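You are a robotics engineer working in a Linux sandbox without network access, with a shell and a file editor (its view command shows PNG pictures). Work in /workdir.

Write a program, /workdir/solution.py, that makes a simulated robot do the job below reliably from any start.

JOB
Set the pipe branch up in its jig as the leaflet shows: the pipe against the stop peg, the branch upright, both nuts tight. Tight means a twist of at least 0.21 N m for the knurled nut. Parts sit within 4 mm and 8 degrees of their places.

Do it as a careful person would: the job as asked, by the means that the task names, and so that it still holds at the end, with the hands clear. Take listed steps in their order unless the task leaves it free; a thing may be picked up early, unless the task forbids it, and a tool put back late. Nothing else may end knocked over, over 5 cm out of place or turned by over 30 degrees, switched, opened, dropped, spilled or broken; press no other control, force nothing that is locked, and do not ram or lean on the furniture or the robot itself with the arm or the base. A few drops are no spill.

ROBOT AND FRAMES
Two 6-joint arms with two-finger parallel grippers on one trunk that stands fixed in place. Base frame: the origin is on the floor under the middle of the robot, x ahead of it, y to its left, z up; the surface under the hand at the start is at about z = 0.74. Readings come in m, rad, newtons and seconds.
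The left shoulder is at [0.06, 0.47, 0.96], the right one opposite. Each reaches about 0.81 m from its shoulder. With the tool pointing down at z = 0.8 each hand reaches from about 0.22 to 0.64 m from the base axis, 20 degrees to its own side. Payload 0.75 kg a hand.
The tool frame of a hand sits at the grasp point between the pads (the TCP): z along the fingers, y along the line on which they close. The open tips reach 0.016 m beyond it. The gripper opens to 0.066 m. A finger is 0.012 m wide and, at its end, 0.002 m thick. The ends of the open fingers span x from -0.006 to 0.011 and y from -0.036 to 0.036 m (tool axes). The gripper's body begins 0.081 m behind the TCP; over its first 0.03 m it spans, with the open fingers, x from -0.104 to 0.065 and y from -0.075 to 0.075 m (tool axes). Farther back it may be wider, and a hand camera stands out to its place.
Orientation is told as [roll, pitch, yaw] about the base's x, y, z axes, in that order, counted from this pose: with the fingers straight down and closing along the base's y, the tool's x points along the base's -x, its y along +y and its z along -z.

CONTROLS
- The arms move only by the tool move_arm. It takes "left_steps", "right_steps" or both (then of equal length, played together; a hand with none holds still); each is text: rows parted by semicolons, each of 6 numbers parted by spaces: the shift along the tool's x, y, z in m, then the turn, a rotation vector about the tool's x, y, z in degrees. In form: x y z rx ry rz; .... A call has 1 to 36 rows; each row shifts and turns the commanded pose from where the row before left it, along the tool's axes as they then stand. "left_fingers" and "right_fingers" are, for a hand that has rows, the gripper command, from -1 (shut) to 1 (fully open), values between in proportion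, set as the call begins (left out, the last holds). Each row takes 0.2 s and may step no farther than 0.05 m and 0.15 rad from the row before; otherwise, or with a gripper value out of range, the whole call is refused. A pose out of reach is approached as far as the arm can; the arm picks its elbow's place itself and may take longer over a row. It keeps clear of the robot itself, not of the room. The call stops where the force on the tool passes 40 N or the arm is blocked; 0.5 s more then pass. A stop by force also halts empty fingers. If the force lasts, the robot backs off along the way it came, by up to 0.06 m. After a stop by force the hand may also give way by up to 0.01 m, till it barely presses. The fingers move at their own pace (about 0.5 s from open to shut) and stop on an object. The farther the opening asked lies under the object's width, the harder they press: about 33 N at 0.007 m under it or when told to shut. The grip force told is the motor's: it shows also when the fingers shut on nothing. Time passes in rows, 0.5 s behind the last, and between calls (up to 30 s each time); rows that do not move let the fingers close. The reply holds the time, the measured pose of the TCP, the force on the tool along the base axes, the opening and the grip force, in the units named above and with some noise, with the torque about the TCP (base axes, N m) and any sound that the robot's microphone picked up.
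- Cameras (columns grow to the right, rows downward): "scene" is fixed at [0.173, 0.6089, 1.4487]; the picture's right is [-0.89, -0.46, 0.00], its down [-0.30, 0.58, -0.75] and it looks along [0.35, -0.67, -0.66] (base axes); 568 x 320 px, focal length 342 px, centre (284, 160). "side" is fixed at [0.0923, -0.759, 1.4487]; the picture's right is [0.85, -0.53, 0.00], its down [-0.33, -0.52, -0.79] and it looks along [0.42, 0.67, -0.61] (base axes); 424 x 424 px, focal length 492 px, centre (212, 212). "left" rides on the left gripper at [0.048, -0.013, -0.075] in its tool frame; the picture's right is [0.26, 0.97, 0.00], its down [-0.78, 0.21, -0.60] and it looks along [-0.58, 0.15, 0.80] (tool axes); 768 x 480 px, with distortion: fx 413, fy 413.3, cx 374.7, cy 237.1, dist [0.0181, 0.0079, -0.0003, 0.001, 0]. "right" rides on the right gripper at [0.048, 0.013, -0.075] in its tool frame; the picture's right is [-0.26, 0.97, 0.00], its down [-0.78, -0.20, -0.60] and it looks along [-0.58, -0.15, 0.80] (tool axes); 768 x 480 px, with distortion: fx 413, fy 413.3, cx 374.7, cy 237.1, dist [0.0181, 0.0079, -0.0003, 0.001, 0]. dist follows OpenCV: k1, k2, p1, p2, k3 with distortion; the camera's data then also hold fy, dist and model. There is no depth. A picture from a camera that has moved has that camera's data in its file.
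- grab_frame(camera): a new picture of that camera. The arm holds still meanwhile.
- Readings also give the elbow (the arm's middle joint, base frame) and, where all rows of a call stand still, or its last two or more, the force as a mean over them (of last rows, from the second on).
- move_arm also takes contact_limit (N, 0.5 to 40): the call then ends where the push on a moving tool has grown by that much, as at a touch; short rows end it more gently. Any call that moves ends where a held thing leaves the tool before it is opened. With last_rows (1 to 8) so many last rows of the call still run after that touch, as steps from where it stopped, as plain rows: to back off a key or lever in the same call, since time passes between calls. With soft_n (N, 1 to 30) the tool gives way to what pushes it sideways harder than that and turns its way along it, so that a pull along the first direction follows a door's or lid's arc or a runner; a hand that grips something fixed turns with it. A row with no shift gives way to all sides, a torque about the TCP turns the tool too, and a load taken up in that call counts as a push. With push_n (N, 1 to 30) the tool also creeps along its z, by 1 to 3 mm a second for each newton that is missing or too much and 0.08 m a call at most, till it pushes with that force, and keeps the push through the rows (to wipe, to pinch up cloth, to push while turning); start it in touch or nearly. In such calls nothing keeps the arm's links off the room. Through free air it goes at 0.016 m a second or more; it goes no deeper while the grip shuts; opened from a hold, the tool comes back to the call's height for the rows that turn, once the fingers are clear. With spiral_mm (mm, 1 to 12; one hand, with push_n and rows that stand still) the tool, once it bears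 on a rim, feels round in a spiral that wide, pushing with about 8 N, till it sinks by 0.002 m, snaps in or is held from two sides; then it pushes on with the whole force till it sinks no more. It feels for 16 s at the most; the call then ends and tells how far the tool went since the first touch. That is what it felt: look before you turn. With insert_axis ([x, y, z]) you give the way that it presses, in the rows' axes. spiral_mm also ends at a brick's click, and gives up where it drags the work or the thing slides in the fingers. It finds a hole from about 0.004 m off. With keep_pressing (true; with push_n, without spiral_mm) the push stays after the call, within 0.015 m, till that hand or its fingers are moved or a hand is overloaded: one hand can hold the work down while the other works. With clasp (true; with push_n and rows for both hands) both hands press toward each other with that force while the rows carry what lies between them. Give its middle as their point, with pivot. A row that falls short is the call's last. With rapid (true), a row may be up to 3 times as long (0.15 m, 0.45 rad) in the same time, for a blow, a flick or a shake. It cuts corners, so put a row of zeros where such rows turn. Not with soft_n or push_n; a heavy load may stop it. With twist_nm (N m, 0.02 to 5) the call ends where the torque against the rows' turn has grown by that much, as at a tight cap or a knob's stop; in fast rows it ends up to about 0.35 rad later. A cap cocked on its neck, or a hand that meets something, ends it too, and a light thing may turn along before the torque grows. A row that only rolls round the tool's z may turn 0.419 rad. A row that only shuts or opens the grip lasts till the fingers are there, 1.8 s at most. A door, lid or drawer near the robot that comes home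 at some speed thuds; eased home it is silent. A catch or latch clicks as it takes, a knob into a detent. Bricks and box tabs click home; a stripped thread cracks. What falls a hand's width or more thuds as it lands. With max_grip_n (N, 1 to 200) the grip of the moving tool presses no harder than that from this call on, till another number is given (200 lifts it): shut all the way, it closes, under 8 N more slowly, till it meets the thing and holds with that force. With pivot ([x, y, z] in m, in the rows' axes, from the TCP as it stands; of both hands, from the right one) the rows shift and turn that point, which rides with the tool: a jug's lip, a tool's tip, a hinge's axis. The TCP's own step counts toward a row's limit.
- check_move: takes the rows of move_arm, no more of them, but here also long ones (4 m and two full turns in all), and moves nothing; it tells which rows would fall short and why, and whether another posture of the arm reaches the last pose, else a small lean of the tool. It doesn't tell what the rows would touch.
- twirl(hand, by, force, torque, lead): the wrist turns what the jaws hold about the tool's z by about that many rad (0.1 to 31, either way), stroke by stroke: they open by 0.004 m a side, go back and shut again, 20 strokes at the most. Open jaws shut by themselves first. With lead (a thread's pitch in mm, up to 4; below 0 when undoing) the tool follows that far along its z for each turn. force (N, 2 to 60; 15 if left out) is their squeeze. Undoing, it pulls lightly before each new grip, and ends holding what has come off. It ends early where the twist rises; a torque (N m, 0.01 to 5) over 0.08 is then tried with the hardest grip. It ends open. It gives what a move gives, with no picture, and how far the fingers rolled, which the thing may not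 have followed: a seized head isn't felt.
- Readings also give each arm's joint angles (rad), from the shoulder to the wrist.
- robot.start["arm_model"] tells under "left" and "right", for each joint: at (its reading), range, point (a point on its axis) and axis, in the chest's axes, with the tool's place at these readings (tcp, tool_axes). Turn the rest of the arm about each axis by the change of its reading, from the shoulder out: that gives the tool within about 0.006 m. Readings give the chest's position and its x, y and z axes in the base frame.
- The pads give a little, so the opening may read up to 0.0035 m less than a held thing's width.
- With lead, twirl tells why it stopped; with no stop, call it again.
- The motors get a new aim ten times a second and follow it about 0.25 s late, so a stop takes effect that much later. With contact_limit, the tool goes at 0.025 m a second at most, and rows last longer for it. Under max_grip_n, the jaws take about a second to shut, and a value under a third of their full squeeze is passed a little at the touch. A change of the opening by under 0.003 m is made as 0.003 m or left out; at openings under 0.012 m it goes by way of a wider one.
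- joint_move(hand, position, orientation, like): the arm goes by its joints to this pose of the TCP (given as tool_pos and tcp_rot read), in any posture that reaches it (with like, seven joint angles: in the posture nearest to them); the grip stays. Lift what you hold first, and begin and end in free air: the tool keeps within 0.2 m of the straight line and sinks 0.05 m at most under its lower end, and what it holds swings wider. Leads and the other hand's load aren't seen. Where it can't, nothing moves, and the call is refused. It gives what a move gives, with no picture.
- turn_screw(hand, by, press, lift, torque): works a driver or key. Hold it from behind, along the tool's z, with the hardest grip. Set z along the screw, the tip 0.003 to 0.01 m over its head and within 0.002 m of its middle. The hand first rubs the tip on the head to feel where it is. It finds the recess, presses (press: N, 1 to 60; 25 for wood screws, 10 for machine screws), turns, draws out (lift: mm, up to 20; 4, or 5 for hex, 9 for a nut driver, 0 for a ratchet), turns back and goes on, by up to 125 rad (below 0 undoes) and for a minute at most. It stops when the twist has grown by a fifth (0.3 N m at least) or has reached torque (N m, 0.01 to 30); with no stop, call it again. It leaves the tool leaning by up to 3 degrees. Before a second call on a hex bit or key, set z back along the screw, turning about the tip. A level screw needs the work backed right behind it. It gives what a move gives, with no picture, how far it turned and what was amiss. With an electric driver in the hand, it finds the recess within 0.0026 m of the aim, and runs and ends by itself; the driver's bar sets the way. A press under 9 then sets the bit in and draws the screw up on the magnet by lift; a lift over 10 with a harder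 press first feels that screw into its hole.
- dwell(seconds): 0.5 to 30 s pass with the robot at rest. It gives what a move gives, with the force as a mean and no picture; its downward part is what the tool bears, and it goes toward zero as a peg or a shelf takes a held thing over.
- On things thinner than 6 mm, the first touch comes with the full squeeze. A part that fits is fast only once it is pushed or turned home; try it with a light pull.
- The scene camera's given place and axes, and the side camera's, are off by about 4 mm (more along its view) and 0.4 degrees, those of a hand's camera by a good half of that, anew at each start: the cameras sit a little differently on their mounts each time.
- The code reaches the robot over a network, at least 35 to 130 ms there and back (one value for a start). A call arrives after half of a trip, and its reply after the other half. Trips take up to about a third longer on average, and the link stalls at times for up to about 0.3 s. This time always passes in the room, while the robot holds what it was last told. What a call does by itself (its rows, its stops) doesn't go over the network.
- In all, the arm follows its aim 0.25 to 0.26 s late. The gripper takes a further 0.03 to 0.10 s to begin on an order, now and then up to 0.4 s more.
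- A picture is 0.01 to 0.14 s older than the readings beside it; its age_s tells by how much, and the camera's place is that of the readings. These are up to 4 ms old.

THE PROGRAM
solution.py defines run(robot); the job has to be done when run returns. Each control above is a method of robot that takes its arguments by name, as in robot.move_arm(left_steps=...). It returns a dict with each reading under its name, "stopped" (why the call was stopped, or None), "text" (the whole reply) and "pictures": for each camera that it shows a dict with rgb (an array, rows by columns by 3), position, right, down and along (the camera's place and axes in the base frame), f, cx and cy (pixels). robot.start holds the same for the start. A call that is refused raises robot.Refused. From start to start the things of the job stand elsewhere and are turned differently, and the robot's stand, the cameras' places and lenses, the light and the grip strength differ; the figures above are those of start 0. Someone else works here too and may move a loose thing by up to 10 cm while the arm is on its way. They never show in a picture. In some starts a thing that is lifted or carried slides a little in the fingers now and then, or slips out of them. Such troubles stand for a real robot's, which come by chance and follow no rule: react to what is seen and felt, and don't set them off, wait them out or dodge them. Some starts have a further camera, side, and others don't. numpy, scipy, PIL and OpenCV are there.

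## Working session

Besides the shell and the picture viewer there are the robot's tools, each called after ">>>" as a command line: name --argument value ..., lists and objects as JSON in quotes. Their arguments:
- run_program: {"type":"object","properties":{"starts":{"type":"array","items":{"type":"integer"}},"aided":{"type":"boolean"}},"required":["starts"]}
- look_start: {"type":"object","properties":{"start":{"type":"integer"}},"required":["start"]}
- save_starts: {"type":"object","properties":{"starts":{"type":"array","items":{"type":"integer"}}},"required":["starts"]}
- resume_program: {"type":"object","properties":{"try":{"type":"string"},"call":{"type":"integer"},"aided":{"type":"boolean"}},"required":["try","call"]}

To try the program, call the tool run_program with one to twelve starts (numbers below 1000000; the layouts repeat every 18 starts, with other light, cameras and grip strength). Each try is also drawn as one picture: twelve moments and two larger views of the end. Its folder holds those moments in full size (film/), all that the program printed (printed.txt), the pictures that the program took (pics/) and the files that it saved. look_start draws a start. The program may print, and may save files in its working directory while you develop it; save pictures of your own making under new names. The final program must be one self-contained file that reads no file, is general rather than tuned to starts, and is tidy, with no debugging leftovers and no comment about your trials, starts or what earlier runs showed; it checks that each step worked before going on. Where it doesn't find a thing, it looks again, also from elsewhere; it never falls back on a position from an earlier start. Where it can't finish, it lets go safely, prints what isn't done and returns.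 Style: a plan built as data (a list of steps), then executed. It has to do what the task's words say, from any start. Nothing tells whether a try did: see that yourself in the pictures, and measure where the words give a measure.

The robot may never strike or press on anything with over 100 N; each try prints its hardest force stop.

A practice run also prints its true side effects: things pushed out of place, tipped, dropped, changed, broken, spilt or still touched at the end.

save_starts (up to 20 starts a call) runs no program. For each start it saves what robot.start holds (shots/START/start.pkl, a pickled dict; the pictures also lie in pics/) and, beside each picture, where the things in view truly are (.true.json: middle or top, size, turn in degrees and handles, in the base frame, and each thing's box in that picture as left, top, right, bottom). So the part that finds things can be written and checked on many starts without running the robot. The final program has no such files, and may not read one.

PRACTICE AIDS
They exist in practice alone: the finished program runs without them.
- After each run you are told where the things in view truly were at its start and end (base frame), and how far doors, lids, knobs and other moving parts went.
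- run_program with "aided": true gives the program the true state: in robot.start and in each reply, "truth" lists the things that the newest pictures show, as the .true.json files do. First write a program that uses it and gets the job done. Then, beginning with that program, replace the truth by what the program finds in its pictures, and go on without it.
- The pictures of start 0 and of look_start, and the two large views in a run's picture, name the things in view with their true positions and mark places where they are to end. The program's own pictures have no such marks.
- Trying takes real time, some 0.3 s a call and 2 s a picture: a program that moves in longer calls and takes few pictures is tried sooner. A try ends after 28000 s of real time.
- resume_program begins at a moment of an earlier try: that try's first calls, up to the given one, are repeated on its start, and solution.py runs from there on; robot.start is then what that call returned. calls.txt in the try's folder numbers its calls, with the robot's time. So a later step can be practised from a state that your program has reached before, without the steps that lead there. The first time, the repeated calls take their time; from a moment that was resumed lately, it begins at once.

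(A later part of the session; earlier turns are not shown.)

```bash
cd /workdir; cat src/60_plan.py src/70_bench.py
```

```text
# ---------------------------------------------------------------- choosing grips

STAND_OFF = 0.07        # how far the hand stands back from a grip when it looks
TRANSFER = 4.0          # the cost of picking a part up and putting it down


def opening_for(width):
    return min(width + 14 * MM, WIDEST)


def placed(poses, points):
    return points @ np.swapaxes(poses[:, :3, :3], 1, 2) + poses[:, None, :3, 3]


def crowding(hands, opening, known, seen):
    """The cost of the hand's nearness to known bodies and to whatever else was seen; infinite for a clash."""
    fingers, body = placed(hands, finger_points(opening)), placed(hands, HAND_POINTS)
    clash = (known.depth(fingers, 3 * MM) > -1.2 * MM) | (known.depth(body, 9 * MM) > -5 * MM)
    cost = np.where(clash, np.inf, 0)
    for ground, points, margin, above, weight in ((known, fingers, 6, 1, 1), (known, body, 21, 20, 1.5),
                                                  (seen, fingers, 0, 0, 3), (seen, fingers, 6, 0, 1),
                                                  (seen, body, 9, 5, 3), (seen, body, 21, 20, 1)):
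        cost += weight * np.clip((ground.depth(points, margin * MM) / MM + above) / (above + 10), 0, 1.5)
    return cost


def hand_costs(arm, hands, opening, mass, known, seen, rise, back=STAND_OFF):
    """What it costs to grip with the hand at each pose, from where it also has to rise and back off."""
    cost = np.full(len(hands), np.inf)
    tilt, roll = np.arccos(np.clip(-hands[:, 2, 2], -1, 1)), np.abs(np.arcsin(np.clip(hands[:, 2, 1], -1, 1)))
    open_ = np.flatnonzero((tilt < 58 * DEG) & (roll < 36 * DEG))
    hands = hands[open_]
    room = np.min([arm.room(h) for h in (hands, hands @ shift(z=-back), shift(z=rise) @ hands)], axis=0)
    open_, hands, room = open_[room > 0], hands[room > 0], room[room > 0]
    if len(open_):
        joints = arm.joints_for(hands)
        cost[open_] = ((tilt[open_] / (40 * DEG)) ** 2 + (roll[open_] / (22 * DEG)) ** 2
                       + 2 * np.clip(1 - room / 0.25, 0, 1) ** 2 + 0.15 * np.abs(joints[:, 5])
                       + 400 * np.maximum(0.016 - reserve(joints, mass), 0) + crowding(hands, opening, known, seen))
    return cost


@dataclass
class Halt:
    """A pose at which a part may be picked up or put down, and what is round it."""
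    at: np.ndarray
    known: Ground
    seen: Ground
    rise: float = 0.04
    sweep: int = 0          # through how many twins the hand has to turn on from there, clockwise
    cost: float = 0.0

    def grip_costs(self, arm, kind):
        """Costs by twin and grip."""
        hands = self.at @ kind.twins[:, None] @ kind.grips

        def costs(*clearances):
            out = np.empty(hands.shape[:2])
            for width in set(kind.widths):
                these = kind.widths == width
                out[:, these] = hand_costs(arm, hands[:, these].reshape(-1, 4, 4), opening_for(width), kind.mass,
                                           self.known, self.seen, *clearances).reshape(len(hands), -1)
            return out

        turning = costs(0.01, 0) if self.sweep else None
        worst = np.max([costs(self.rise)] + [np.roll(turning, k + 1, axis=0) for k in range(self.sweep)], axis=0)
        return worst + kind.costs / 2 + self.cost


@dataclass
class Transfer:
    """One arm takes a part by a grip, given in the part's frame, from one halt to another, where it lies at goal."""
    arm: Arm
    grip: np.ndarray
    width: float
    start: Halt
    end: Halt
    goal: np.ndarray
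    cost: float
    final: bool


def first_transfer(arms, kind, start, ends, between=(), shunned=(), direct=True):
    """The first move of the cheapest way from the halt start to one of the halts ends; None if there is no way."""
    halts, count = [*ends, *between], len(ends)
    taking = np.array([start.grip_costs(arm, kind) for arm in arms])
    giving = np.array([[halt.grip_costs(arm, kind) for arm in arms] for halt in halts], np.float32)
    for hand in shunned:
        apart = np.abs(start.at @ kind.twins[:, None] @ kind.grips - hand)
        taking += 2 * ((apart[..., :3, :3].max((2, 3)) < 0.3) & (apart[..., :3, 3].max(2) < 8 * MM))
    costs = giving.min(2)
    remaining = np.where(np.arange(len(halts)) < count, 0, np.inf)
    for _ in range(6):
        onward = (remaining[:, None, None] + costs).min(0)
        remaining[count:] = TRANSFER + (costs[count:] + onward).min((1, 2), initial=np.inf)
    remaining[:count] = 0 if direct else np.inf
    total = taking.min(1) + costs + remaining[:, None, None]
    if np.isinf(total.min()):
        return None
    halt, arm, grip = np.unravel_index(total.argmin(), total.shape)
    taken, given = (kind.twins[c[arm, :, grip].argmin()] for c in (taking, giving[halt]))
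    return Transfer(arms[arm], taken @ kind.grips[grip], kind.widths[grip], start, halts[halt],
                    halts[halt].at @ given @ inverse(taken), float(total.min()), final=halt < count)


def best_push(arm, kind, start):
    """The cost, the first pose of the shut hand and the shift of a push that turns a long part outwards."""
    out, (length, width) = arm.outwards(start.at[:3, 3]), kind.shape.box[1, :2]
    along, aside = (start.at[:3, k] * np.sign(start.at[:3, k] @ out) * [1, 1, 0] for k in (0, 1))
    poses = np.array([at_mm(z=1.8 + 5.3 * np.sin(t)) @ rot_z(np.arctan2(out[1], out[0]) + b) @ rot_y(-t) @ TOOL_DOWN
                      for t, b in np.array(list(product(range(0, 50, 3), range(-40, 41, 10)))) * DEG]) @ inverse(TIP)
    pushes = []
    for end, depth in product((1, -1), (30, 20)):
        hands = shift(*start.at[:3, 3] * [1, 1, 0] + end * (0.7 * length * along - (width + 12 * MM) * aside)) @ poses
        way = shift(*end * (depth + 7) * MM * aside)
        costs = sum(hand_costs(arm, h, 0, 0, start.known, start.seen, 0.02) for h in (hands, way @ hands))
        costs -= 4 * end * hands[:, :3, 2] @ aside + 0.3 * depth
        pushes.append((costs.min(), hands[costs.argmin()], way))
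    return min(pushes, key=lambda push: push[0])


# ---------------------------------------------------------------- the bench: getting about and finding things

TABLE_HEIGHT = 0.74
# Points of the table, in the base frame, that the left hand looks at; the right takes their mirror images.
SURVEY = [(0.36, 0.2), (0.33, 0.0), (0.55, 0.0), (0.62, 0.2), (0.58, 0.42), (0.42, 0.45), (0.28, 0.38)]
SIGHT = unit(np.array([0, -0.27, 1]))       # a line of sight that the fingers leave free, in the camera's frame
SHELF_FRONT, SHELF_TOP = 0.175, 0.115       # the robot's own shelf, ahead of its middle and above the table
MOUNT_RADIUS = 0.22                         # how far from its shoulder an arm's own mount may be taken for a part
FRONT = np.array([[0.29, -0.35], [0.42, 0.35]])     # the strip, in the base frame, where parts are handed over


class GiveUp(Exception):
    """The job cannot be finished."""


class Part:
    """A part with its place on the jig, and what is believed of its pose: in the world, or in the hand."""

    def __init__(self, kind, place, belief):
        self.kind, self.place, self.guess = kind, place, belief.add(np.eye(4), doubt(1, 1))
        self.holder = None
        self.found = False

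    @property
    def at(self):
        return self.guess.value if self.holder is None else self.holder.hand @ self.guess.value

    @property
    def body(self):
        return self.kind.shape, self.at


def lying_doubt(kind, at, scale=1.0):
    """How far a part that was spotted by its colour may be from that pose; off the table it may also lean."""
    if kind is PIPE:
        return scale ** 2 * doubt([5, 3, 5], [10, 3, 2])
    level, spin = inverse(at) @ shift(*carry(at, kind.shape.middle)), 20 if kind is SADDLE else 7
    if carry(at, kind.shape.skin)[:, 2].min() > 8 * MM:
        return scale ** 2 * doubt(3, [5, 5, spin], level)
    return scale ** 2 * doubt([3, 3, 1], [0.7, 0.7, spin], level)


def rests_at(kind, place):
    """The ways in which a part can lie at a place, on the table or on the jig's plate."""
    on_plate = ((place > JIG.box[0]) & (place < JIG.box[1]))[:2].all()
    return at_mm(z=PLATE_TOP * on_plate) @ kind.rests


def untried(kind, leads, tried, count=3):
    """The first few leads that lie apart from the places tried, to which theirs are added."""
    for lead in leads:
        place = carry(lead, kind.shape.middle)[:2]
        if count and all(np.linalg.norm(place - other) > 0.025 for other in tried):
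            count -= 1
            tried.append(place)
            yield lead


class Bench:
    """Both arms, and what they have seen of the table."""

    def __init__(self, robot):
        self.robot, self.belief = robot, Belief()
        self.base = self.belief.add(shift(-0.5, 0.02, -TABLE_HEIGHT), doubt([50, 60, 3], [0.3, 0.3, 2]))
        self.arms = [Arm(robot, name, self.belief, self.base) for name in ("right", "left")]
        self.active = None
        self.fitted = []            # the parts that sit in the jig
        self.overview = []          # the views of the last survey
        self.tried = {}             # for each kind, the places of the leads from it that have been followed
        self.claimed = []           # the bodies of the parts that were found in it
        self.clutter = Ground.of_bodies([])
        self.jig = Ground.of_bodies(self.bodies())

    def bodies(self, but=None):
        return [(JIG, np.eye(4))] + [part.body for part in self.fitted if part is not but]

    def chart(self):
        """Maps what is known to be in the way: the jig with the parts in it, and the robot's shelf."""
        shelf = Ground(SHELF_TOP * (CELLS[..., 0] < self.base.value[0, 3] + SHELF_FRONT))
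        self.jig = shelf.plus(Ground.of_bodies([(JIG, np.eye(4))] + [(p.kind.shape, p.place) for p in self.fitted]))

    # getting about

    def park(self, arm):
        home = self.base.value @ shift(*arm.shoulder[:2], 1.1) @ shift(0.2) @ TOOL_DOWN
        self.go(arm, home)

    def use(self, arm):
        if self.active not in (None, arm):
            self.park(self.active)
        self.active = arm

    def travel(self, arm, goal, fingers=None):
        self.use(arm)
        self.go(arm, goal, fingers)

    def go(self, arm, goal, fingers=None):
        """Takes the hand to a pose by the lowest way that is clear."""
        ground = self.clutter.plus(self.jig)
        points = [HAND_POINTS, finger_points(arm.opening)]
        if arm.load:
            points.append(carry(arm.load.guess.value, some(arm.load.kind.shape.skin, 150)))
        end = arm.joints_for(goal)
        if np.isnan(end).any():
            raise Trouble("the place is out of reach")
        ways = []
        for height, reach in ((0, 1), (0.1, 0.58), (0.14, 0.57), (0.18, 0.55), (0.24, 0.48), (0.32, 0.35)):
            stops = [q for q in (self.raised(arm, h, height, reach) for h in (arm.hand, goal))
                     if height and not np.isnan(q).any()] + [end]
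            hands = np.array([arm.hand_at(q) for q in (arm.joints, *arm.path_through(stops))])
            swept = placed(hands, np.vstack(points))
            depth = np.array([ground.depth(swept, margin * MM) for margin in (0, 9, 18)])
            gone = np.r_[0, np.cumsum(np.linalg.norm(np.diff(hands[:, :3, 3], axis=0), axis=1))]
            allowed = np.maximum(depth[:, :1] - 0.4 * gone, depth[:, -1:] - 0.4 * (gone[-1] - gone))
            ways.append(((depth - np.maximum(allowed, -0.03)).max(), stops))
            if ways[-1][0] < 4 * MM:
                break
        arm.swing(min(ways, key=lambda way: way[0])[1], fingers=fingers)

    def raised(self, arm, hand, height, reach):
        """The joints with the hand at least so high and its wrist at most so far from the shoulder."""
        hand = shift(z=max(height - hand[2, 3], 0)) @ hand
        out = carry(hand, -HAND * UP) - carry(self.base.value, arm.shoulder)
        excess = np.hypot(*out[:2]) - np.sqrt(max(reach ** 2 - out[2] ** 2, 0.04))
        return arm.joints_for(shift(*-max(excess, 0) * unit(out[:2])) @ hand)

    # looking

    def snap(self, arm):
        return View(arm, self.robot.grab_frame(camera=arm.name)["pictures"][arm.name])

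    def look(self, arm, *parts):
        """Takes a picture and learns from the jig and from these parts; returns their fits."""
        view = self.snap(arm)
        others = [part for part in (*self.fitted, arm.load, *parts) if part]
        view.check_jig([part.body for part in dict.fromkeys(others)])
        return [view.check_part(part, [(JIG, np.eye(4))] + [p.body for p in dict.fromkeys(others) if p is not part], 3)
                for part in parts]

    def viewpoint(self, arm, target, distance, tilt, aside):
        """The pose, nearest to a wanted tilt and bearing, from which the camera looks at a point."""
        spot = carry(arm.mount.value, distance * SIGHT)
        bearing = np.arctan2(*arm.outwards(target)[1::-1])
        choices = np.array(list(product(np.arange(-20, 60, 4), np.arange(-80, 81, 10)))) * DEG
        hands = np.array([shift(*target) @ rot_z(bearing + b) @ rot_y(-t) @ TOOL_DOWN @ shift(*-spot)
                          for t, b in choices])
        points = placed(hands, np.vstack([HAND_POINTS, finger_points(WIDEST)]))
        cost = (np.abs(choices - [tilt, aside]) @ [1, 0.6] + 10 * (arm.room(hands) < 0.04)
                + 10 * (self.jig.depth(points, 21 * MM) > -0.025)
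                + 10 * np.clip(self.clutter.depth(points, 21 * MM) + 0.025, 0, 0.2))
        return hands[cost.argmin()], cost.min()

    def overlook(self, arm, target, distance, tilt, aside):
        hand, cost = self.viewpoint(arm, target, distance, tilt, aside)
        if cost > 10:
            return []
        try:
            self.travel(arm, hand, WIDEST)
        except Trouble:
            return []
        view = self.snap(arm)
        view.check_mount()
        return [view]

    def study(self, target, distance, tilt=10 * DEG, asides=(-35 * DEG, 35 * DEG)):
        """Views of a point from several sides, by the arm that is best placed."""
        arm = min(self.arms, key=lambda a: sum(self.viewpoint(a, target, distance, tilt, b)[1] for b in asides)
                  - 0.5 * (a is self.active))
        views = []
        for aside in asides:
            for view in self.overlook(arm, target, distance, tilt, aside):
                view.check_jig([part.body for part in self.fitted])
                views.append(view)
        return views

    def calibrate(self, views):
        """Learns from views of the jig where one arm's camera truly is; tells whether they then agree."""
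        screens = [part.body for part in self.fitted]
        covers = [plate_step(view.resume())[1] for view in views]
        views = [views[k] for k in np.argsort(covers)[::-1] if covers[k] > 0.25]
        unsure = self.belief.cov.copy()
        for view in views:
            if view.resume().discover_jig(plate_step(view)[0]).good:
                view.check_jig(screens)
        self.belief.cov = unsure
        return sum(view.resume().check_jig(screens).good for view in views) >= max(2, 0.6 * len(views))

    def survey(self, aside=0.0):
        """Looks the whole table over with both hands; tells whether both have found their bearings."""
        self.overview, self.tried, self.claimed = [], {}, []
        for arm in sorted(self.arms, key=lambda a: a is not self.active):
            targets = carry(self.base.value, [(x, -arm.sign * y, TABLE_HEIGHT) for x, y in SURVEY])
            views = [view for target in targets for view in self.overlook(arm, target, 0.43, -20 * DEG, aside)]
            if not arm.calibrated:
                arm.wood = wood_colour(views)
                arm.calibrated = self.calibrate(views)
            self.overview += views
        for view in self.overview:
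            view.resume().check_jig([part.body for part in self.fitted], 3)
        self.clutter = Ground.of_views(self.overview, self.bodies())
        self.chart()
        return all(arm.calibrated for arm in self.arms)

    # finding parts

    @property
    def work_area(self):
        return np.maximum(WORK_AREA, [self.base.value[0, 3] + SHELF_FRONT, -1])

    def leads(self, kind, views, area, rests, claimed=()):
        """Likely poses of a kind of part, the best first."""
        stain = Stain(views, kind.tint, [*claimed, *(part.body for part in self.fitted)])
        found = [lead for rest in rests for lead in likely_poses(stain, kind, rest, area, 10)]
        return [at for score, at in sorted(found, key=lambda lead: -lead[0]) if score > 0.3
                and all(np.linalg.norm(arm.outwards(at[:3, 3])) > MOUNT_RADIUS for arm in self.arms)]

    def shown(self, part, views, least=0.42):
        """Learns from the views where a part is; tells whether they show it."""
        fits = [view.resume().check_part(part, self.bodies(but=part), 2) for view in views]
        fits = [found for found in fits if found.count >= 20]
        return bool(fits) and np.average([f.support for f in fits], weights=[f.count for f in fits]) > least

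    def rivals(self, kind, views, poses, scale, shape=None):
        """How well the views support a part near each of the poses, and the poses to which each view draws it."""
        fits = [[view.resume().try_pose(shape or kind.shape, at, lying_doubt(kind, at, scale), self.bodies())
                 for at in poses] for view in views]
        return (np.array([[f.score for f in row] for row in fits]).sum(0),
                np.array([[view.camera @ f.at for f in row] for view, row in zip(views, fits)]))

    def identify(self, part, views, lead):
        """Fits a part to the views near a lead, lying in any way; tells by how much that way beats the others."""
        kind, middle = part.kind, carry(lead, part.kind.shape.middle)
        area = middle[:2] + np.array([[-0.03], [0.03]])
        poses = [lead] + [at for rest in rests_at(kind, middle) for at in self.leads(kind, views, area, [rest])[:2]]
        scores, drawn = self.rivals(kind, views, poses, 1)
        best = poses[scores.argmax()]
        margin = scores.max() - scores[[abs(lean(at) - lean(best)) > 1 for at in poses]].max(initial=0)
        if kind is PIPE:
            poses = drawn.reshape(-1, 4, 4)
            best, margin = poses[self.rivals(kind, views, poses, 0.3)[0].argmax()], np.inf
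        self.belief.reset(part.guess, best, lying_doubt(kind, best))
        found = self.shown(part, views)
        if len(kind.lookalikes) > 1:
            poses = part.at @ kind.lookalikes
            best = poses[self.rivals(kind, views, poses, 0.7, PIPE_HOLE if kind is PIPE else None)[0].argmax()]
            self.belief.reset(part.guess, best, lying_doubt(kind, best, 0.7))
            found = self.shown(part, views)
        ring = carry(part.at, kind.shape.halo)[None] * [1, 1, 0]
        table, seen = Stain(views, "wood", [*self.bodies(), part.body]).counts(ring)
        return margin if found and (table.sum() > 0.72 * seen.sum() or seen.mean() < 0.3) else None

    def inspect(self, part, lead):
        """Looks closely at a lead, and from lower down if it is in doubt; returns the views if they show the part."""
        shape = part.kind.shape
        views = self.study(carry(lead, shape.middle), max(0.26, 2.7 * shape.radius))
        margin = self.identify(part, views, lead) if views else None
        if margin is not None and margin < 20:
            margin = self.identify(part, views + self.study(carry(part.at, shape.middle), 0.17, 35 * DEG), part.at)
        return None if margin is None else views

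    def surveyed(self, kind, rests):
        """The best leads from the last survey that have not been followed yet."""
        leads = self.leads(kind, self.overview, self.work_area, rests, self.claimed)
        return untried(kind, leads, self.tried.setdefault(kind.name, []))

    def search(self, part):
        """Leads from ever wider searches."""
        kind = part.kind
        if not part.found:
            yield from self.surveyed(kind, kind.rests[:1])
        else:
            middle = carry(part.at, kind.shape.middle) * [1, 1, 0]
            yield part.at
            views = self.study(middle, 0.38, -10 * DEG, np.array([-45, 0, 45]) * DEG)
            for area, rests in ((middle[:2] + np.array([[-0.16], [0.16]]), kind.rests),
                                (JIG.box[:, :2], rests_at(kind, JIG.middle))):
                yield from untried(kind, self.leads(kind, views, area, rests), [])
        for aside in (0, 35 * DEG):
            self.survey(aside)
            yield from self.surveyed(kind, kind.rests)
            yield from self.surveyed(kind, rests_at(kind, JIG.middle))

    def find(self, part):
        """Locates a loose part; returns close views of it."""
        for lead in self.search(part):
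            views = self.inspect(part, lead)
            if views:
                if not part.found:
                    self.claimed.append(part.body)
                part.found = True
                return views
        raise GiveUp(f"no {part.kind.name} is to be seen")
```

```bash
cd /workdir; cat src/80_work.py src/90_run.py
```

```text
# ---------------------------------------------------------------- handling parts

PITCH = 1.25 * MM
TIGHT = 0.21        # the twist in N m that a tight nut withstands
TWISTS = (0.26, 0.26, 0.32, 0.32)       # what it is tried with, beyond the arm's own friction, each under a fresh grip
# How far a held part may have slid in the fingers, in mm and degrees: hardly, a little, a long way.
SLIDES = [([0.5, 0.1, 0.5], [0.3, 1, 0.3]), ([3, 0.3, 3], [2, 6, 2]), ([8, 0.4, 8], [3, 16, 3])]


@dataclass
class Step:
    """One part of the leaflet: its place on the jig, and how it goes there."""
    name: str
    kind: Kind
    place: np.ndarray
    entry: float = 0        # from how far above its landing it is guided, in mm
    on: str = None          # the loose part that guides it
    proud: float = 0        # how far above its place it lands, in mm
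    aside: tuple = (0, 0, 0)        # from where it is brought up against a stop before it is lowered, in mm
    play: float = 3.2       # how far from its place it may be seen to sit, in mm
    finish: str = None      # what is done with it once it has landed, before the hand lets go
    sweeps: tuple = (0,)    # see Halt; the longest first


class Fitter(Bench):
    """Takes parts from the table to their places."""

    def __init__(self, robot, plan):
        super().__init__(robot)
        self.steps = {step.name: step for step in plan}
        self.parts = {step.name: Part(step.kind, step.place, self.belief) for step in plan}

    def seat(self, step):
        """A step's place, moved with the mouth of the part that guides it."""
        if not step.on or self.parts[step.on] not in self.fitted:
            return step.place
        mouth = step.place[:3, 3] + step.entry * MM * UP
        moved = carry(self.parts[step.on].at @ inverse(self.steps[step.on].place), mouth * UP)
        return shift(*(moved - mouth) * [1, 1, 0]) @ step.place

    # planning

    def resting_places(self, step, around):
        """Halts at which a part can be put down to take it by another grip or with the other hand."""
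        kind, ground = step.kind, around.plus(self.jig)
        if kind is PIPE:
            clear_of_stop = at_mm(*2 * np.array(step.aside)) @ step.place
            return [Halt(clear_of_stop @ roll, self.jig, around, 0.03) for roll in ROLLS[1:]]
        spots = table_grid(FRONT + self.base.value[:2, 3], 0.02).reshape(-1, 2)
        free = cv2.distanceTransform((ground.heights < 4 * MM).astype(np.uint8), cv2.DIST_L2, 5) * CELL
        room = np.minimum(free[Ground.cells(spots)], 0.09)
        middle = carry(self.base.value, (0.36, 0, 0))[:2]
        halts = []
        for wanted in (middle, middle + (-0.04, -0.12), middle + (-0.04, 0.12)):
            spot = spots[(np.linalg.norm(spots - wanted, axis=1) - 3 * room).argmin()]
            for number, rest in enumerate(kind.rests):
                centred = shift(*-carry(rest, kind.shape.middle)[:2]) @ rest
                turned = 1 if kind.round and lean(rest) % np.pi < 0.1 else 12
                for at in shift(*spot) @ turns(turned) @ centred:
                    if ground.depth(carry(at, kind.shape.skin), 15 * MM) < 2 * MM:
                        halts.append(Halt(at, self.jig, around, cost=0.5 + 2 * (number > 0)))
        return halts

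    def surroundings(self, part, views):
        near = Ground.of_views(views, self.bodies() + [part.body], top=0.06)
        sunk = min(carry(part.at, part.kind.shape.skin)[:, 2].min(), 0)
        return Halt(shift(z=-sunk) @ part.at, self.jig, self.clutter.without(part.body).plus(near))

    def choose(self, part, step, start, shunned, direct=True):
        """The next transfer on a part's way to its place."""
        rise, seen = (step.entry + step.proud) * MM + 0.03, self.clutter.without(part.body)
        ends = [Halt(self.seat(step), self.jig, seen, rise, sweep, rank) for rank, sweep in enumerate(step.sweeps)]
        if self.threaded(part, step):
            return first_transfer(self.arms, part.kind, ends[-1], ends)
        transfer = first_transfer(self.arms, part.kind, start, ends, (), shunned, direct)
        if transfer is None or transfer.cost > TRANSFER + 1:
            between = self.resting_places(step, start.seen)
            transfer = first_transfer(self.arms, part.kind, start, ends, between, shunned, direct)
        return transfer

    def hemmed_in(self, step):
        """Whether a step's part stands where the parts that go in before it would bar the way to it."""
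        before = takewhile(lambda other: other is not step, self.steps.values())
        built = self.jig.plus(Ground.of_bodies([(other.kind.shape, other.place) for other in before]))
        for lead in self.leads(step.kind, self.overview, self.work_area, step.kind.rests[:1])[:1]:
            seen = self.clutter.without((step.kind.shape, lead))
            now, later = (min(Halt(lead, jig, seen).grip_costs(arm, step.kind).min() for arm in self.arms)
                          for jig in (self.jig, built))
            return later > now + 3
        return False

    # picking up

    def glance(self, arm, part):
        """Looks once more at a part that the hand is nearing."""
        self.belief.fade(part.guess, 1, lying_doubt(part.kind, part.at, 0.2))
        if not self.look(arm, part)[0].good:
            raise Trouble(f"the {part.kind.name} is no longer where it was")

    def swivel(self, part, start):
        """Pushes one end of a long part that no grip suits, so that it points more at the nearer shoulder."""
        arm = min(self.arms, key=lambda a: np.linalg.norm(a.outwards(part.at[:3, 3])))
        cost, hand, way = best_push(arm, part.kind, start)
        if part.kind not in (STRAP, VEE) or abs(start.at[2, 2]) < 0.9 or np.isinf(cost):
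            raise Trouble(f"no hand can take the {part.kind.name} to its place")
        self.travel(arm, shift(z=0.035) @ hand @ shift(z=-0.02), 0.03)
        self.glance(arm, part)
        hand = shift(*(part.at - start.at)[:2, 3]) @ hand
        arm.set_fingers(0)
        arm.hover(hand, 8 * MM)
        arm.creep(hand, TIP[:3, 3], 1.5 * MM)
        arm.glide(way @ hand, pace=0.003)
        arm.glide(shift(z=0.01) @ arm.hand @ shift(z=-0.04))
        self.clutter = self.clutter.without(part.body)

    def pick(self, part, transfer):
        arm, grip = transfer.arm, transfer.grip
        self.travel(arm, part.at @ grip @ shift(z=-STAND_OFF), opening_for(transfer.width))
        self.glance(arm, part)
        arm.glide(part.at @ grip @ shift(z=-0.03))
        self.glance(arm, part)
        hand = part.at @ grip
        arm.hover(hand, 6 * MM)
        arm.creep(hand, PINCH[:3, 3], 1.1 * MM)
        slip = step_of(inverse(arm.hand @ PINCH) @ hand @ PINCH) * [1, 0, 1, 0, 1, 0]
        arm.width = transfer.width
        arm.set_fingers(0)
        if not arm.gripping:
            raise Trouble(f"the fingers did not close on the {part.kind.name}")
        self.clutter = self.clutter.without(part.body)
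        held = PINCH @ nudge(slip) @ inverse(grip @ PINCH)
        unsure = doubt([1.2, 0.4, 1.2], [1.5, 2.5, 1.5], inverse(held) @ PINCH)
        self.belief.reset(part.guess, held, unsure)
        part.holder, arm.load = arm, part
        arm.lift(transfer.start.rise)
        self.check_load(arm)

    def sees_load(self, arm, *others):
        """Learns anew how the part sits in the fingers, where it may have slid, and where other parts are."""
        part = arm.load
        pinch = inverse(part.guess.value) @ PINCH
        for millimetres, degrees in (*SLIDES, SLIDES[-1]):
            self.belief.fade(part.guess, 1, doubt(millimetres, degrees, pinch))
            if self.look(arm, *others, part)[-1].plain:
                return True
        return False

    def check_load(self, arm, *others):
        if not (arm.gripping and self.sees_load(arm, *others)):
            raise Trouble(f"the {arm.load.kind.name} is not to be seen in the fingers")

    # putting down

    def engaged(self, arm, goal, entry):
        """The pose of the hand at which its load has just begun to engage on its way to a goal."""
        return shift(z=entry - MM) @ goal @ inverse(arm.load.guess.value)

    def bring(self, arm, goal, entry, base=(), aside=np.zeros(3)):
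        """Brings the load to just above where it begins to engage; goal() is the pose at which it is to end."""
        above = shift(*aside + 0.03 * UP) @ self.engaged(arm, goal(), entry)
        if np.hypot(*(above @ PINCH - arm.hand @ PINCH)[:2, 3]) < 0.02 and arm.load.kind is PIPE:
            arm.glide(above, pace=0.008)
        else:
            self.travel(arm, above)
        self.check_load(arm, *base)
        arm.hover(self.engaged(arm, goal(), entry), 12 * MM, aside)
        self.check_load(arm, *base)
        arm.creep(self.engaged(arm, goal(), entry), arm.load.guess.value[:3, 3], (0.6 if entry else 1.0) * MM, 3.5 * MM)

    def sink(self, arm, goal, entry, firmly=False):
        """Lowers the load till it bears; where it hangs above its goal, stirs it to find the way in."""
        shifts, stirs = 3 * firmly, [2, 3, 4, 5][:2 + 2 * firmly]
        for _ in range(60):
            foot, height = arm.load.guess.value[:3, 3], (arm.load.at - goal)[2, 3]
            aside, _, turns = arm.miss(self.engaged(arm, goal, entry), foot)
            guided, bearing = height < entry - 2.5 * MM, arm.force[2] > LIGHT
            if not arm.gripping or height < -6 * MM or (bearing and height < 2 * MM):
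                return
            if guided and arm.force[2] < (FIRM if firmly else 1.5 * LIGHT):
                arm.push(foot, -np.clip(height, 2 * MM, 4 * MM) * UP, ALL_JOINTS)
            elif not guided and not bearing:
                arm.lower(2 * MM, 0.7 * turns * (aside > 0.7 * MM))
            elif not guided and shifts and aside > 0.5 * MM:
                shifts -= 1
                arm.inch(turns)
            elif stirs and (guided or firmly):
                arm.stir(foot, stirs.pop(0) * MM)
            else:
                return
            if arm.force[2] > 1.5 * LIGHT and (arm.load.at - goal)[2, 3] > 2 * MM:
                self.sees_load(arm)

    def ease(self, arm):
        """Takes the push off what the hand bears on."""
        if arm.lag[2] < 2 * MM:
            arm.inch(arm.dip(arm.lag[2] - 4 * MM))

    def unload(self, arm):
        part = arm.load
        if part:
            self.belief.reset(part.guess, part.at, doubt(1.2, 2))
            part.holder = arm.load = None

    def let_go(self, arm):
        """Opens the fingers as far as there is room, and backs off."""
        self.ease(arm)
        self.unload(arm)
        ground, opening = self.jig.plus(self.clutter), opening_for(arm.width)
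        wider = min(opening + 12 * MM, WIDEST)
        if ground.depth(carry(arm.hand, finger_points(wider)), 3 * MM) < -MM:
            opening = wider
        arm.set_fingers(max(opening, min(arm.opening + 10 * MM, WIDEST)))
        arm.glide(arm.hand @ shift(z=-0.03), pace=0.006)
        arm.glide(shift(z=0.01) @ arm.hand @ shift(z=-0.03))

    def set_down(self, arm, goal):
        part = arm.load
        self.bring(arm, lambda: goal, 0)
        self.sink(arm, goal, 0)
        self.let_go(arm)
        if goal[2, 3] < PIPE_AXIS * MM / 2:
            self.clutter = self.clutter.plus(Ground.of_bodies([part.body]))

    def insert(self, part, step, transfer):
        arm, entry = transfer.arm, step.entry * MM
        twin = inverse(transfer.end.at) @ transfer.goal
        base = [self.parts[step.on]] if step.on else []

        def goal():
            sight = unit((arm.hand @ arm.mount.value)[:3, 2] * [1, 1, 0])
            return shift(*farther * MM * sight) @ at_mm(z=step.proud) @ self.seat(step) @ twin

        # A single camera errs most along its line of sight, so later tries aim a little to either side on it.
        for farther in (0, 0, 0.8, -0.8, 1.5, -1.5):
            for guide in base:
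                self.belief.fade(guide.guess, 1, doubt([0.8, 0.8, 0.2], 1))
            self.bring(arm, goal, entry, base, np.array(step.aside) * MM)
            with suppress(Trouble):
                self.sink(arm, goal(), entry, firmly=entry > 0 and not base)
            self.check_load(arm)
            height = (part.at - goal())[2, 3]
            if height < np.clip(0.4 * entry, 3 * MM, 6 * MM):
                break
            arm.lift(max(entry + 0.02 - height, 0.01), pace=0.004)
        else:
            raise Trouble(f"the {step.name} does not go into its place")
        if step.finish:
            getattr(self, step.finish)(part, step, transfer)
        self.let_go(arm)

    # finishing touches

    def plumb(self, part, step, transfer):
        """Slides the load that has landed, and with it the loose parts under it, into the line of its place."""
        self.ease(transfer.arm)
        for _ in range(9):
            aside = (step.place - part.at)[:3, 3] * [1, 1, 0]
            if np.linalg.norm(aside) < 0.9 * MM:
                return
            with suppress(Trouble):
                transfer.arm.push(part.guess.value[:3, 3], 0.7 * unit(aside) * min(np.linalg.norm(aside), 2 * MM))

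    def screw(self, part, step, transfer):
        """Turns a nut down its stud, stroke by stroke, till fresh grips can no longer turn it."""
        arm, axis = transfer.arm, step.place[:3, 3]
        stroke = -2 * np.pi * transfer.end.sweep / len(part.kind.twins)
        height, angle, stalls, running = part.at[2, 3] - axis[2], 0.0, 0, []
        self.ease(arm)
        self.unload(arm)
        for count in range(int(14 * MM / PITCH * 2 * np.pi / -stroke)):
            hand = shift(z=height) @ transfer.goal @ transfer.grip
            arm.check(arm.circle(hand, axis, angle, 0, opening_for(transfer.width)))
            if count % 4 == 0 or angle > 0.9 * stroke:
                self.belief.reset(part.guess, shift(z=height) @ step.place, doubt([0.3, 0.3, 1.5], [1, 1, 0]))
                if self.look(arm, part)[0].good:
                    height = max(part.at[2, 3] - axis[2], 0)
            if stalls == len(TWISTS):
                return
            arm.creep(hand, PINCH[:3, 3], 2.5 * MM)
            seated = height < 1.5 * MM
            stopped = arm.circle(shift(z=-1.5 * MM) @ hand, axis, 0, max(stroke, -0.6) if stalls else stroke, 0,
                                 0.005 if seated else 0.015, twist_nm=TWISTS[stalls])
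            if not arm.gripping:
                break
            angle = heading(arm.hand @ inverse(hand))
            height = max(height + PITCH * angle / (2 * np.pi), 0)
            running += [] if stopped else [arm.moment[2]]
            withstood = "torque" in stopped if stopped else running[-1] > np.median(running) + TIGHT
            stalls += seated and (withstood or TWISTS[stalls] > TWISTS[0])      # the fingers may slip at the last
        raise Trouble(f"the {step.name} does not screw down")

    def threaded(self, part, step):
        """Whether a nut has caught its thread."""
        off = (part.at - step.place)[:3, 3]
        return step.finish == "screw" and np.hypot(*off[:2]) < 3 * MM and abs(off[2]) < (step.proud + 3) * MM

    def screw_on(self, part, step, transfer):
        """Takes a fresh hold of a nut that is on its thread, and goes on screwing."""
        arm = transfer.arm
        hand = shift(z=(part.at - step.place)[2, 3]) @ transfer.goal @ transfer.grip
        self.travel(arm, hand @ shift(z=-STAND_OFF), opening_for(transfer.width))
        self.glance(arm, part)
        arm.width = transfer.width
        arm.glide(hand @ shift(z=-0.012), pace=0.008)
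        self.screw(part, step, transfer)
        self.let_go(arm)

    # one step of the leaflet

    def in_place(self, part, step, share=1.0):
        distance, angle = part.kind.misfit(part.at, step.place)
        return distance < share * step.play * MM and angle < share * 6.5 * DEG

    def seen_in_place(self, step, views=None):
        """Whether a step's part shows in its place, in these views or in close ones from two sides."""
        part = self.parts[step.name]
        self.belief.fade(part.guess, 1, doubt(1.5, 2))
        views = views or self.study(self.seat(step)[:3, 3], 0.2)
        return self.shown(part, views, 0.33) and self.in_place(part, step)

    def sits(self, part, step):
        """Looks whether a part that has just been let go is in its place."""
        return self.look(self.active, part)[0].good and self.in_place(part, step, 0.7) or self.seen_in_place(step)

    def secure_guide(self, step):
        """Looks afresh at the loose part that guides a step's part, and puts it back if it has left its place."""
        guide = self.steps.get(step.on)
        if guide and guide.on and not self.seen_in_place(guide):
            self.fitted.remove(self.parts[guide.name])
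            self.chart()
            self.do(guide)

    def free_hand(self, origin):
        """Frees the working hand after trouble; what it still holds goes back to where it was picked up."""
        arm = self.active
        with suppress(Trouble):
            arm.set_fingers(None)
        for _ in range(2):
            with suppress(Trouble):
                if arm.load and arm.gripping:
                    arm.lift(0.03, pace=0.006)
                    return self.set_down(arm, origin)
        with suppress(Trouble):
            if arm.load and arm.gripping:
                self.sink(arm, shift(z=origin[2, 3] - arm.load.at[2, 3]) @ arm.load.at, 0)
        with suppress(Trouble):
            self.let_go(arm)

    def advance(self, part, step, shunned, early):
        """Takes a part one stage on its way; tells whether that was the last."""
        views = self.find(part)
        if self.in_place(part, step) and step.finish != "screw":
            return True
        start = self.surroundings(part, views)
        transfer = self.choose(part, step, start, shunned, not early)
        if transfer is None:
            self.swivel(part, start)
            return False
        origin = part.at
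        try:
            if self.threaded(part, step):
                self.screw_on(part, step, transfer)
            elif transfer.final:
                self.pick(part, transfer)
                self.insert(part, step, transfer)
            else:
                self.pick(part, transfer)
                self.set_down(transfer.arm, transfer.goal)
        except Trouble:
            shunned.append(origin @ transfer.grip)
            self.free_hand(origin)
            raise
        return early or transfer.final

    def do(self, step, early=False):
        """Puts a step's part in its place, or, early, only where it can be had later."""
        part, shunned, trouble = self.parts[step.name], [], f"the {step.name} does not stay in its place"
        for _ in range(14):
            try:
                if not early:
                    self.secure_guide(step)
                if not self.advance(part, step, shunned, early):
                    continue
                if early:
                    return
                if self.sits(part, step):
                    self.fitted.append(part)
                    return self.chart()
            except Trouble as error:
                trouble = error
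        raise GiveUp(trouble)

    def review(self):
        """Looks the work over and names the steps not done; a part in its place vouches for the one it hides."""
        views = self.study(PIPE_AXIS * MM * UP, 0.33) if self.fitted else []
        done, borne_out = [], set()
        for step in reversed(self.steps.values()):
            if self.parts[step.name] in self.fitted and (step.name in borne_out or self.seen_in_place(step, views)
                                                         or self.seen_in_place(step)):
                done.append(step.name)
                borne_out.add(step.on)
        return [name for name in self.steps if name not in done]

    def withdraw(self):
        """Takes both hands clear of the work."""
        for arm in self.arms:
            for _ in range(3):
                with suppress(Trouble):
                    self.park(arm)
                    break


# ---------------------------------------------------------------- the leaflet

STRAP_TOP = HEEL_TOP + 10.2
THREAD = 7.8        # how far above the strap a nut meets its thread
PIPE_Y = -1.1       # the middle of the pipe when its end bears on the peg
SADDLE_FOOT = PIPE_AXIS + PIPE_RADIUS - 8.1
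BRANCH_FOOT = SADDLE_FOOT + 16.3


def strap(name, y):
    return Step(name, STRAP, at_mm(STUD_X - 2.5, y, HEEL_TOP + 0.4), STUD_TOP - HEEL_TOP)


def nut(name, y):
    return Step(name, NUT, at_mm(STUD_X, y, STRAP_TOP), STUD_TOP - STRAP_TOP - THREAD, proud=THREAD,
                finish="screw", sweeps=(5, 4, 3, 2))


PLAN = [
    Step("right vee block", VEE, at_mm(0, -DOWEL_Y, PLATE_TOP), 15),
    Step("left vee block", VEE, at_mm(0, DOWEL_Y, PLATE_TOP), 15),
    Step("stop peg", PEG, at_mm(0, PEG_Y, PLATE_TOP - 14), 14),
    Step("pipe", PIPE, at_mm(0, PIPE_Y, PIPE_AXIS) @ rot_z(90 * DEG), aside=(0, 5, 0), play=2, finish="plumb"),
    Step("saddle", SADDLE, at_mm(0, PIPE_Y, SADDLE_FOOT) @ rot_z(90 * DEG), 8.2, on="pipe"),
    strap("right strap", -STUD_Y),
    strap("left strap", STUD_Y),
    nut("right nut", -STUD_Y),
    nut("left nut", STUD_Y),
    Step("branch pipe", BRANCH, at_mm(0, PIPE_Y, BRANCH_FOOT), 13.6, on="saddle", finish="plumb"),
    Step("flange", FLANGE, at_mm(0, PIPE_Y, BRANCH_FOOT + 48), 12, on="branch pipe", finish="plumb"),
]


def begin(fitter):
    """Finds the jig, and frees the parts that the work would hem in."""
    for arm in fitter.arms:
        arm.settle()
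    fitter.withdraw()
    if not any(fitter.survey(aside * DEG) for aside in (0, 35, -35)):
        raise GiveUp("the jig is not in sight")
    for step in PLAN:
        if fitter.hemmed_in(step):
            with suppress(GiveUp):
                fitter.do(step, early=True)


def run(robot):
    fitter = Fitter(robot, PLAN)
    try:
        begin(fitter)
        for step in PLAN:
            fitter.do(step)
    except GiveUp as reason:
        print(f"Stopped: {reason}.")
    missing = fitter.review()
    fitter.withdraw()
    print(f"Not done: {', '.join(missing)}." if missing else "The pipe branch is set up in its jig.")
```

```bash
cd /workdir; cat dev/dbg.py dev/mk.py dev/s.sh dev/l.sh
```

```text
# ---- development harness: logging, checkpoints, resume
import pickle, sys, time, types, traceback, os, io, builtins
np.set_printoptions(precision=1, suppress=True, linewidth=200)
class D: limit = 1e9; n = 0; t = 0; log = None; marks = []; truth = []; depth = 0; fitter = None; t0 = time.time(); reply = None
def L(*a):
    if D.log is None: D.log = open('log.txt', 'w')
    builtins.print(f'{D.n:4d} {D.t:6.1f}', ' ' * D.depth, *a, file=D.log, flush=True)
def print(*a): L('PRINT', *a); builtins.print(*a)
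class Rob:
    def __init__(s, r): s.r = r; s.start = r.start; s.Refused = r.Refused
    def __getattr__(s, name):
        f = getattr(s.r, name)
        def call(**k):
            D.n += 1
            if D.n > D.limit: raise RuntimeError('budget')
            out = f(**k); D.t = out.get('time', D.t); D.reply = out
            if name == 'grab_frame': D.truth = out.get('truth') or []; out['pictures'][k['camera']]['n'] = D.n
            if out.get('stopped'): L('STOPPED', out['stopped'])
            if 'sound' in out.get('text', ''): L('SOUND', [l for l in out['text'].splitlines() if 'sound' in l])
            return out
        return call
def P(a): return f'{a[:3,3]*1e3} h{heading(a)/DEG:.1f} l{lean(a)/DEG:.1f}'
def H(a): return f'{carry(a,PINCH[:3,3])*1e3} tilt{180-lean(a)/DEG:.0f} roll{np.arcsin(a[2,1])/DEG:.0f}'
def wrapm(cls, name, after=None, before=None):
    f = getattr(cls, name)
    def g(self, *a, **k):
        if before:
            m = before(self, *a, **k)
            if m: L(m)
        D.depth += 1
        try: out = f(self, *a, **k)
        except Trouble as e: L(f'!! {name}: {e}'); raise
        finally: D.depth -= 1
        if after:
            m = after(self, out, *a, **k)
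            if m: L(m)
        return out
    setattr(cls, name, g)
_vi = View.__init__
def vi(self, arm, data): _vi(self, arm, data); self.n = data.get('n')
View.__init__ = vi
def mark(view, shape, f, label, screens=()):
    back = inverse(view.camera)
    px = trace(view.picture, shape, f.at, [(o, back @ a) for o, a in screens]).pixels
    D.marks.append((view.n, view.arm.name, label, f.support, f.count, px.astype(np.float32), f.at, view.camera, view.opening, view.arm.mount.value))
    return f'[{view.n}] {label} {f.support:.2f}({f.count}) step {f.step[:3]*1e3} {f.step[3:]/DEG}'
wrapm(View, 'check_jig', lambda v, f, screens=(), tries=1: mark(v, JIG, f, 'jig', screens))
def cp(v, f, part, screens=(), tries=1):
    sd = np.sqrt(np.diag(v.arm.belief.cov[part.guess.index, part.guess.index]))
    return mark(v, part.kind.shape, f, part.kind.name, screens) + f' -> {P(part.at)} sd {sd[:3]*1e3} {sd[3:]/DEG}' + (T(part) if part.kind is NUT else '')
wrapm(View, 'check_part', cp)
wrapm(View, 'check_mount', lambda v, f: None if f.good else f'mount {f.support:.2f}')
wrapm(View, 'discover_jig', lambda v, f, s: f'discover {f.support:.2f}')
def A(arm): return f'{H(arm.hand)} lag {arm.lag*1e3} F {arm.force} w {arm.opening*1e3:.1f}'
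def I(v): return ' '.join('%.0f' % x for x in v * 1e3)
_inch = Arm.inch
def inch(a, turns):
    q = a.joints; _inch(a, turns); L(f'inch ({I(turns)})>({I(a.joints - q)}) {A(a)}')
Arm.inch = inch
wrapm(Arm, 'hover', lambda a, o, g, h, *r: f'hover {h*1e3:.0f} over {H(g)} -> {A(a)} miss {I(a.joints_for(g) - a.dip(h) - a.joints)}')
wrapm(Arm, 'circle', lambda a, o, hand, axis, f, l, fi, *r, **k: f'NUT circle {f/DEG:.0f}->{l/DEG:.0f} at {heading(a.hand @ inverse(hand))/DEG:.1f} Mz {a.moment[2]:.2f} {o} {A(a)}')
wrapm(Arm, 'stir', lambda a, o, k, r: f'stir {r*1e3:.1f} -> {A(a)}')
wrapm(Arm, 'glide', lambda a, o, *g, **k: f'glide to {H(g[0])} -> {A(a)}')
wrapm(Arm, 'set_fingers', lambda a, o, w: f'fingers {w} grip {D.reply[a.name+"_finger_force"]} -> {A(a)}')
wrapm(Arm, 'creep', lambda a, o, g, key, *r, **k: 'crept %.1f %.1f' % tuple(1e3 * x for x in a.miss(g, key)[:2]))
wrapm(Bench, 'go', lambda b, o, arm, g, *r: f'go {arm.name} {H(g)} -> {A(arm)} q {arm.joints/DEG}')
wrapm(Bench, 'inspect', lambda b, o, part, lead: f'inspected {bool(o)} {P(part.at)} ' + T(part), lambda b, part, lead: f'inspect {part.kind.name} {P(lead)}')
wrapm(Bench, 'survey', lambda b, o, *r: f'surveyed base {P(inverse(b.base.value))} offs {[a.offsets.value/DEG for a in b.arms]}', lambda b, *r: 'survey')
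wrapm(Fitter, 'choose', lambda b, o, *r: f'PLAN {o.arm.name} {"final" if o.final else "relay"}{o.end.sweep or ""} c{o.cost:.1f} w{o.width*1e3:.0f} {H(r[0].at@o.grip)} > {H(o.goal@o.grip)} goal {P(o.goal)}' if o else 'PLAN none')
for _n in ('pick', 'bring', 'let_go', 'set_down', 'insert', 'free_hand', 'plumb', 'screw', 'screw_on', 'swivel'):
    wrapm(Fitter, _n, None, lambda b, *r, _n=_n, **k: _n.upper())
wrapm(Fitter, 'sink', lambda b, o, arm, goal, *r, **k: f'SUNK {(arm.load.at-goal)[:3,3]*1e3} Fz {arm.force[2]}', lambda b, *r, **k: 'SINK')
wrapm(Fitter, 'sees_load', lambda b, o, arm, *r: f'load {o} {P(arm.load.at)} ' + T(arm.load))
wrapm(Fitter, 'sits', lambda b, o, part, step: f'SITS {o} {P(part.at)} ' + T(part))
wrapm(Fitter, 'seen_in_place', lambda b, o, step, *r: f'SEEN {step.name} {o} {P(b.parts[step.name].at)} ' + T(b.parts[step.name]))
wrapm(Fitter, 'review', lambda b, o: f'REVIEW {o} ' + ' '.join('%.1f/%.1f' % (p.kind.misfit(p.at, b.steps[n].place)[0]*1e3, p.kind.misfit(p.at, b.steps[n].place)[1]/DEG) for n, p in b.parts.items() if p in b.fitted))
OX = {0:(0,0),1:(5,0),2:(5,5),3:(5,5),4:(5,10),5:(5,10),6:(5,5),7:(0,0),8:(5,5),9:(5,5),10:(5,5),11:(5,5),12:(0,5),13:(0,0),14:(0,0),15:(0,-5),16:(0,0),17:(0,10)}
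def T(part):
    if not D.truth: return ''
    o = inverse(D.fitter.base.value)[:3, 3]
    origin = np.array([0.471 + 0.05 * round((o[0] - 0.471) / 0.05), -0.06 + 0.05 * round((o[1] + 0.06) / 0.05), 0.74])
    mid = carry(part.at, part.kind.shape.middle)
    t = min(D.truth, key=lambda t: np.linalg.norm(t['centre'] - origin - mid))
    return f"| truth {t['name']} {(t['centre']-origin)*1e3} err {(mid-t['centre']+origin)*1e3} yaw {t['yaw']} tilt {t['tilt']}"
KINDS = {k.name: k for k in (VEE, PEG, PIPE, SADDLE, STRAP, NUT, BRANCH, FLANGE)}
class Pk(pickle.Pickler):
    def persistent_id(s, o):
        if isinstance(o, Rob): return 'robot'
        if isinstance(o, Kind): return o.name
    def reducer_override(s, o):
        if isinstance(o, Picture):
            d = {k: v for k, v in o.__dict__.items() if k not in ('slopes', 'colours', 'rgb', 'open_view')}
            return repic, (d, cv2.imencode('.png', o.rgb)[1], cv2.imencode('.png', o.open_view)[1])
        return NotImplemented
def repic(d, rgb, ov):
    p = Picture(dict(rgb=cv2.imdecode(rgb, -1), f=1, cx=0, cy=0, right=[1,0,0], down=[0,1,0], along=[0,0,1], position=[0,0,0]))
    p.__dict__.update(d); p.open_view = cv2.imdecode(ov, -1); return p
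class Unpk(pickle.Unpickler):
    def persistent_load(s, k): return s.robot if k == 'robot' else KINDS[k]
    def find_class(s, m, n): return globals()[n] if n in globals() and not m.startswith(('numpy', 'builtins', 'scipy')) else super().find_class(m, n)
D.leads = []
_send = Arm.send
def send(self, path, fingers=None, **o):
    before = self.joints.copy(); out = _send(self, path, fingers, **o)
    D.leads.append((D.n, self.name, sys._getframe(2).f_code.co_name, before, np.array(path), self.joints.copy(), self.command, self.force, self.moment, self.load.kind.name if self.load else None))
    return out
Arm.send = send
wrapm(Arm, 'settle', lambda a, o: f'settle -> {A(a)}')
def checkpoint(fitter, k):
    pickle.dump(D.leads, open('leads.pkl', 'wb'))
    m = types.ModuleType(__name__); m.__dict__.update(globals()); sys.modules[__name__] = m
    with open(f'state{k}.pkl', 'wb') as f: Pk(f).dump((fitter, k, D.n))
    pickle.dump(D.marks, open('marks.pkl', 'wb'))
def restore(path, robot):
    u = Unpk(open(path, 'rb')); u.robot = robot; return u.load()
RESUME = None; BUDGET = 450; UPTO = 99; EXTRA = None
_do = Fitter.do
class Enough(BaseException): pass
def do(self, step, early=False):
    k = [s.name for s in PLAN].index(step.name)
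    D.fitter = self
    if k >= UPTO and not early: raise Enough
    if not early: checkpoint(self, k)
    D.limit = D.n + BUDGET
    L(f'===== STEP {k} {step.name} (real {time.time()-D.t0:.0f} s, cpu {time.process_time():.0f} s)')
    try: _do(self, step, early)
    finally: D.limit = D.n + 40
Fitter.do = do
_run = run
def run(robot):
    robot = Rob(robot)
    try:
        if RESUME:
            fitter, k, D.n = restore(RESUME, robot); D.fitter = fitter
            if EXTRA: EXTRA(fitter)
            else:
                fitter.steps = {s.name: s for s in PLAN}
                for step in PLAN[k:]: fitter.do(step)
                fitter.review(); fitter.withdraw()
        else: _run(robot)
        L('END')
    except Enough: L('ENOUGH'); checkpoint(D.fitter, UPTO)
    except Exception as e:
        L('CRASH', traceback.format_exc()); builtins.print('crash', repr(e))
    pickle.dump(D.marks, open('marks.pkl', 'wb')); pickle.dump(D.leads, open('leads.pkl', 'wb'))
    L(f'real {time.time()-D.t0:.0f} s, cpu {time.process_time():.0f} s')

DROP = ()
D.dropped = set()
_pick = Fitter.pick
def pick(self, part, transfer):
    _pick(self, part, transfer)
    if part not in D.dropped and part.kind.name in DROP:
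        D.dropped.add(part); arm = transfer.arm
        rng = np.random.default_rng(int(abs(arm.joints.sum()) * 1e5))
        for _ in range(30):
            goal = shift(*-0.03 * unit(arm.outwards(arm.hand[:3, 3])) + 0.07 * UP) @ arm.hand @ turn(rng.normal(size=3) * (0.1 if part.kind is PIPE else 0.4))
            if arm.room(goal) > 0.05: break
        else: goal = shift(z=0.03) @ arm.hand
        arm.glide(goal); arm.set_fingers(WIDEST); L('SOUND DROPPED at', P(part.at))
        raise Trouble('dropped on purpose')
Fitter.pick = pick
#!/usr/bin/env python
"""mk.py [extra files or NAME=VALUE ...]: builds solution.py from src plus extra dev files / settings"""
import sys,glob
code=''.join(open(f).read() for f in sorted(glob.glob('/workdir/src/*.py')))
for f in sys.argv[1:]: code+='\n\n'+(f if '=' in f else open(f).read())+'\n'
open('/workdir/solution.py','w').write(code)
compile(code,'solution.py','exec')
print(len(code.splitlines()),'lines')
#!/bin/bash
# s.sh RUNGLOB [first step] : key lines of logs
for d in /workdir/runs/$1*; do echo "#### $(basename $d)"; sed -n "/STEP ${2:-}/,\$p" $d/log.txt | grep -E 'STEP|PLAN|!!|SUNK|SITS|SEEN .* False|CRASH|SOUND|inspected False|PRINT|Error|END|ENOUGH|survey$|REVIEW|SCREW_ON' | sed -E 's/ +/ /g; s/\[ /[/g; s/^ ?([0-9]+) [0-9.]+ /\1 /; s/ goal .*//; s/ \(real.*//; s/===== //; s/\| truth [a-z ]*/T/; s/ err \[[^]]*\]//; s/; the commanded.*//' | awk '{if($2=="!!"){if($1==p)next;p=$1} print}' | cut -c1-130; tail -1 $d/log.txt; done
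#!/bin/bash
# l.sh RUN from to [width]
awk -v a=$2 -v b=$3 '$1>=a && $1<=b' /workdir/runs/$1*/log.txt | sed -E 's/ +/ /g; s/\[ /[/g; s/ \]/]/g; s/^ ?([0-9]+) [0-9.]+ /\1 /; s/ sd \[[^]]*\] \[[^]]*\]//' | grep -v 'jig 0.00(0)' | cut -c1-${4:-150}
```

```bash
cd /workdir; cat dev/ed.py; cat dev/t28.py; awk 'length>120{print FILENAME": "FNR": "length}' src/*.py
```

```text
def sub(path, a, b, count=1):
    path='/workdir/'+path;s=open(path).read(); assert a in s, (path, a); open(path,'w').write(s.replace(a,b,count))
def cut(path, start, end, new):
    path='/workdir/'+path;s=open(path).read(); i=s.index(start); j=s.index(end,i) if end else len(s); open(path,'w').write(s[:i]+new+s[j:])
"""t28.py layouts… : chains for tumbled parts"""
from t18 import *
import re
keep=Ground.of_views;rng=np.random.default_rng(1)
for n in map(int,sys.argv[1:]):
    Ground.of_views=keep
    b,P=bench(n);Ground.of_views=lambda *a,**k:Ground.of_bodies([]);b.jig=b.jig.plus(shelf(b))
    for step in PLAN:
        k,at=[(k,at) for k,at in P if K[k] is step.kind][0];P=[x for x in P if x[1] is not at]
        b.clutter=b.clutter.without((step.kind.shape,at));p=Part(step.kind,step.place,b.belief)
        for rest in [r for r in step.kind.rests[1:] if step.kind.name in os.environ.get("K",step.kind.name)]:
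            p.guess.value=shift(*at[:2,3])@rot_z(rng.uniform(0,7))@shift(*-carry(rest,step.kind.shape.middle)[:2])@rest;t=time.time()
            print(n,step.name,'L%.0f'%(lean(rest)/DEG),re.sub(r' s\d+| w\d+','',chain(b,p,step)[1]),'%.0fs'%(time.time()-t),flush=True)
        p.guess.value=step.place;b.parts[step.name]=p;b.fitted.append(p);b.chart()
src/50_search.py: 14: 122
src/50_search.py: 115: 130
```

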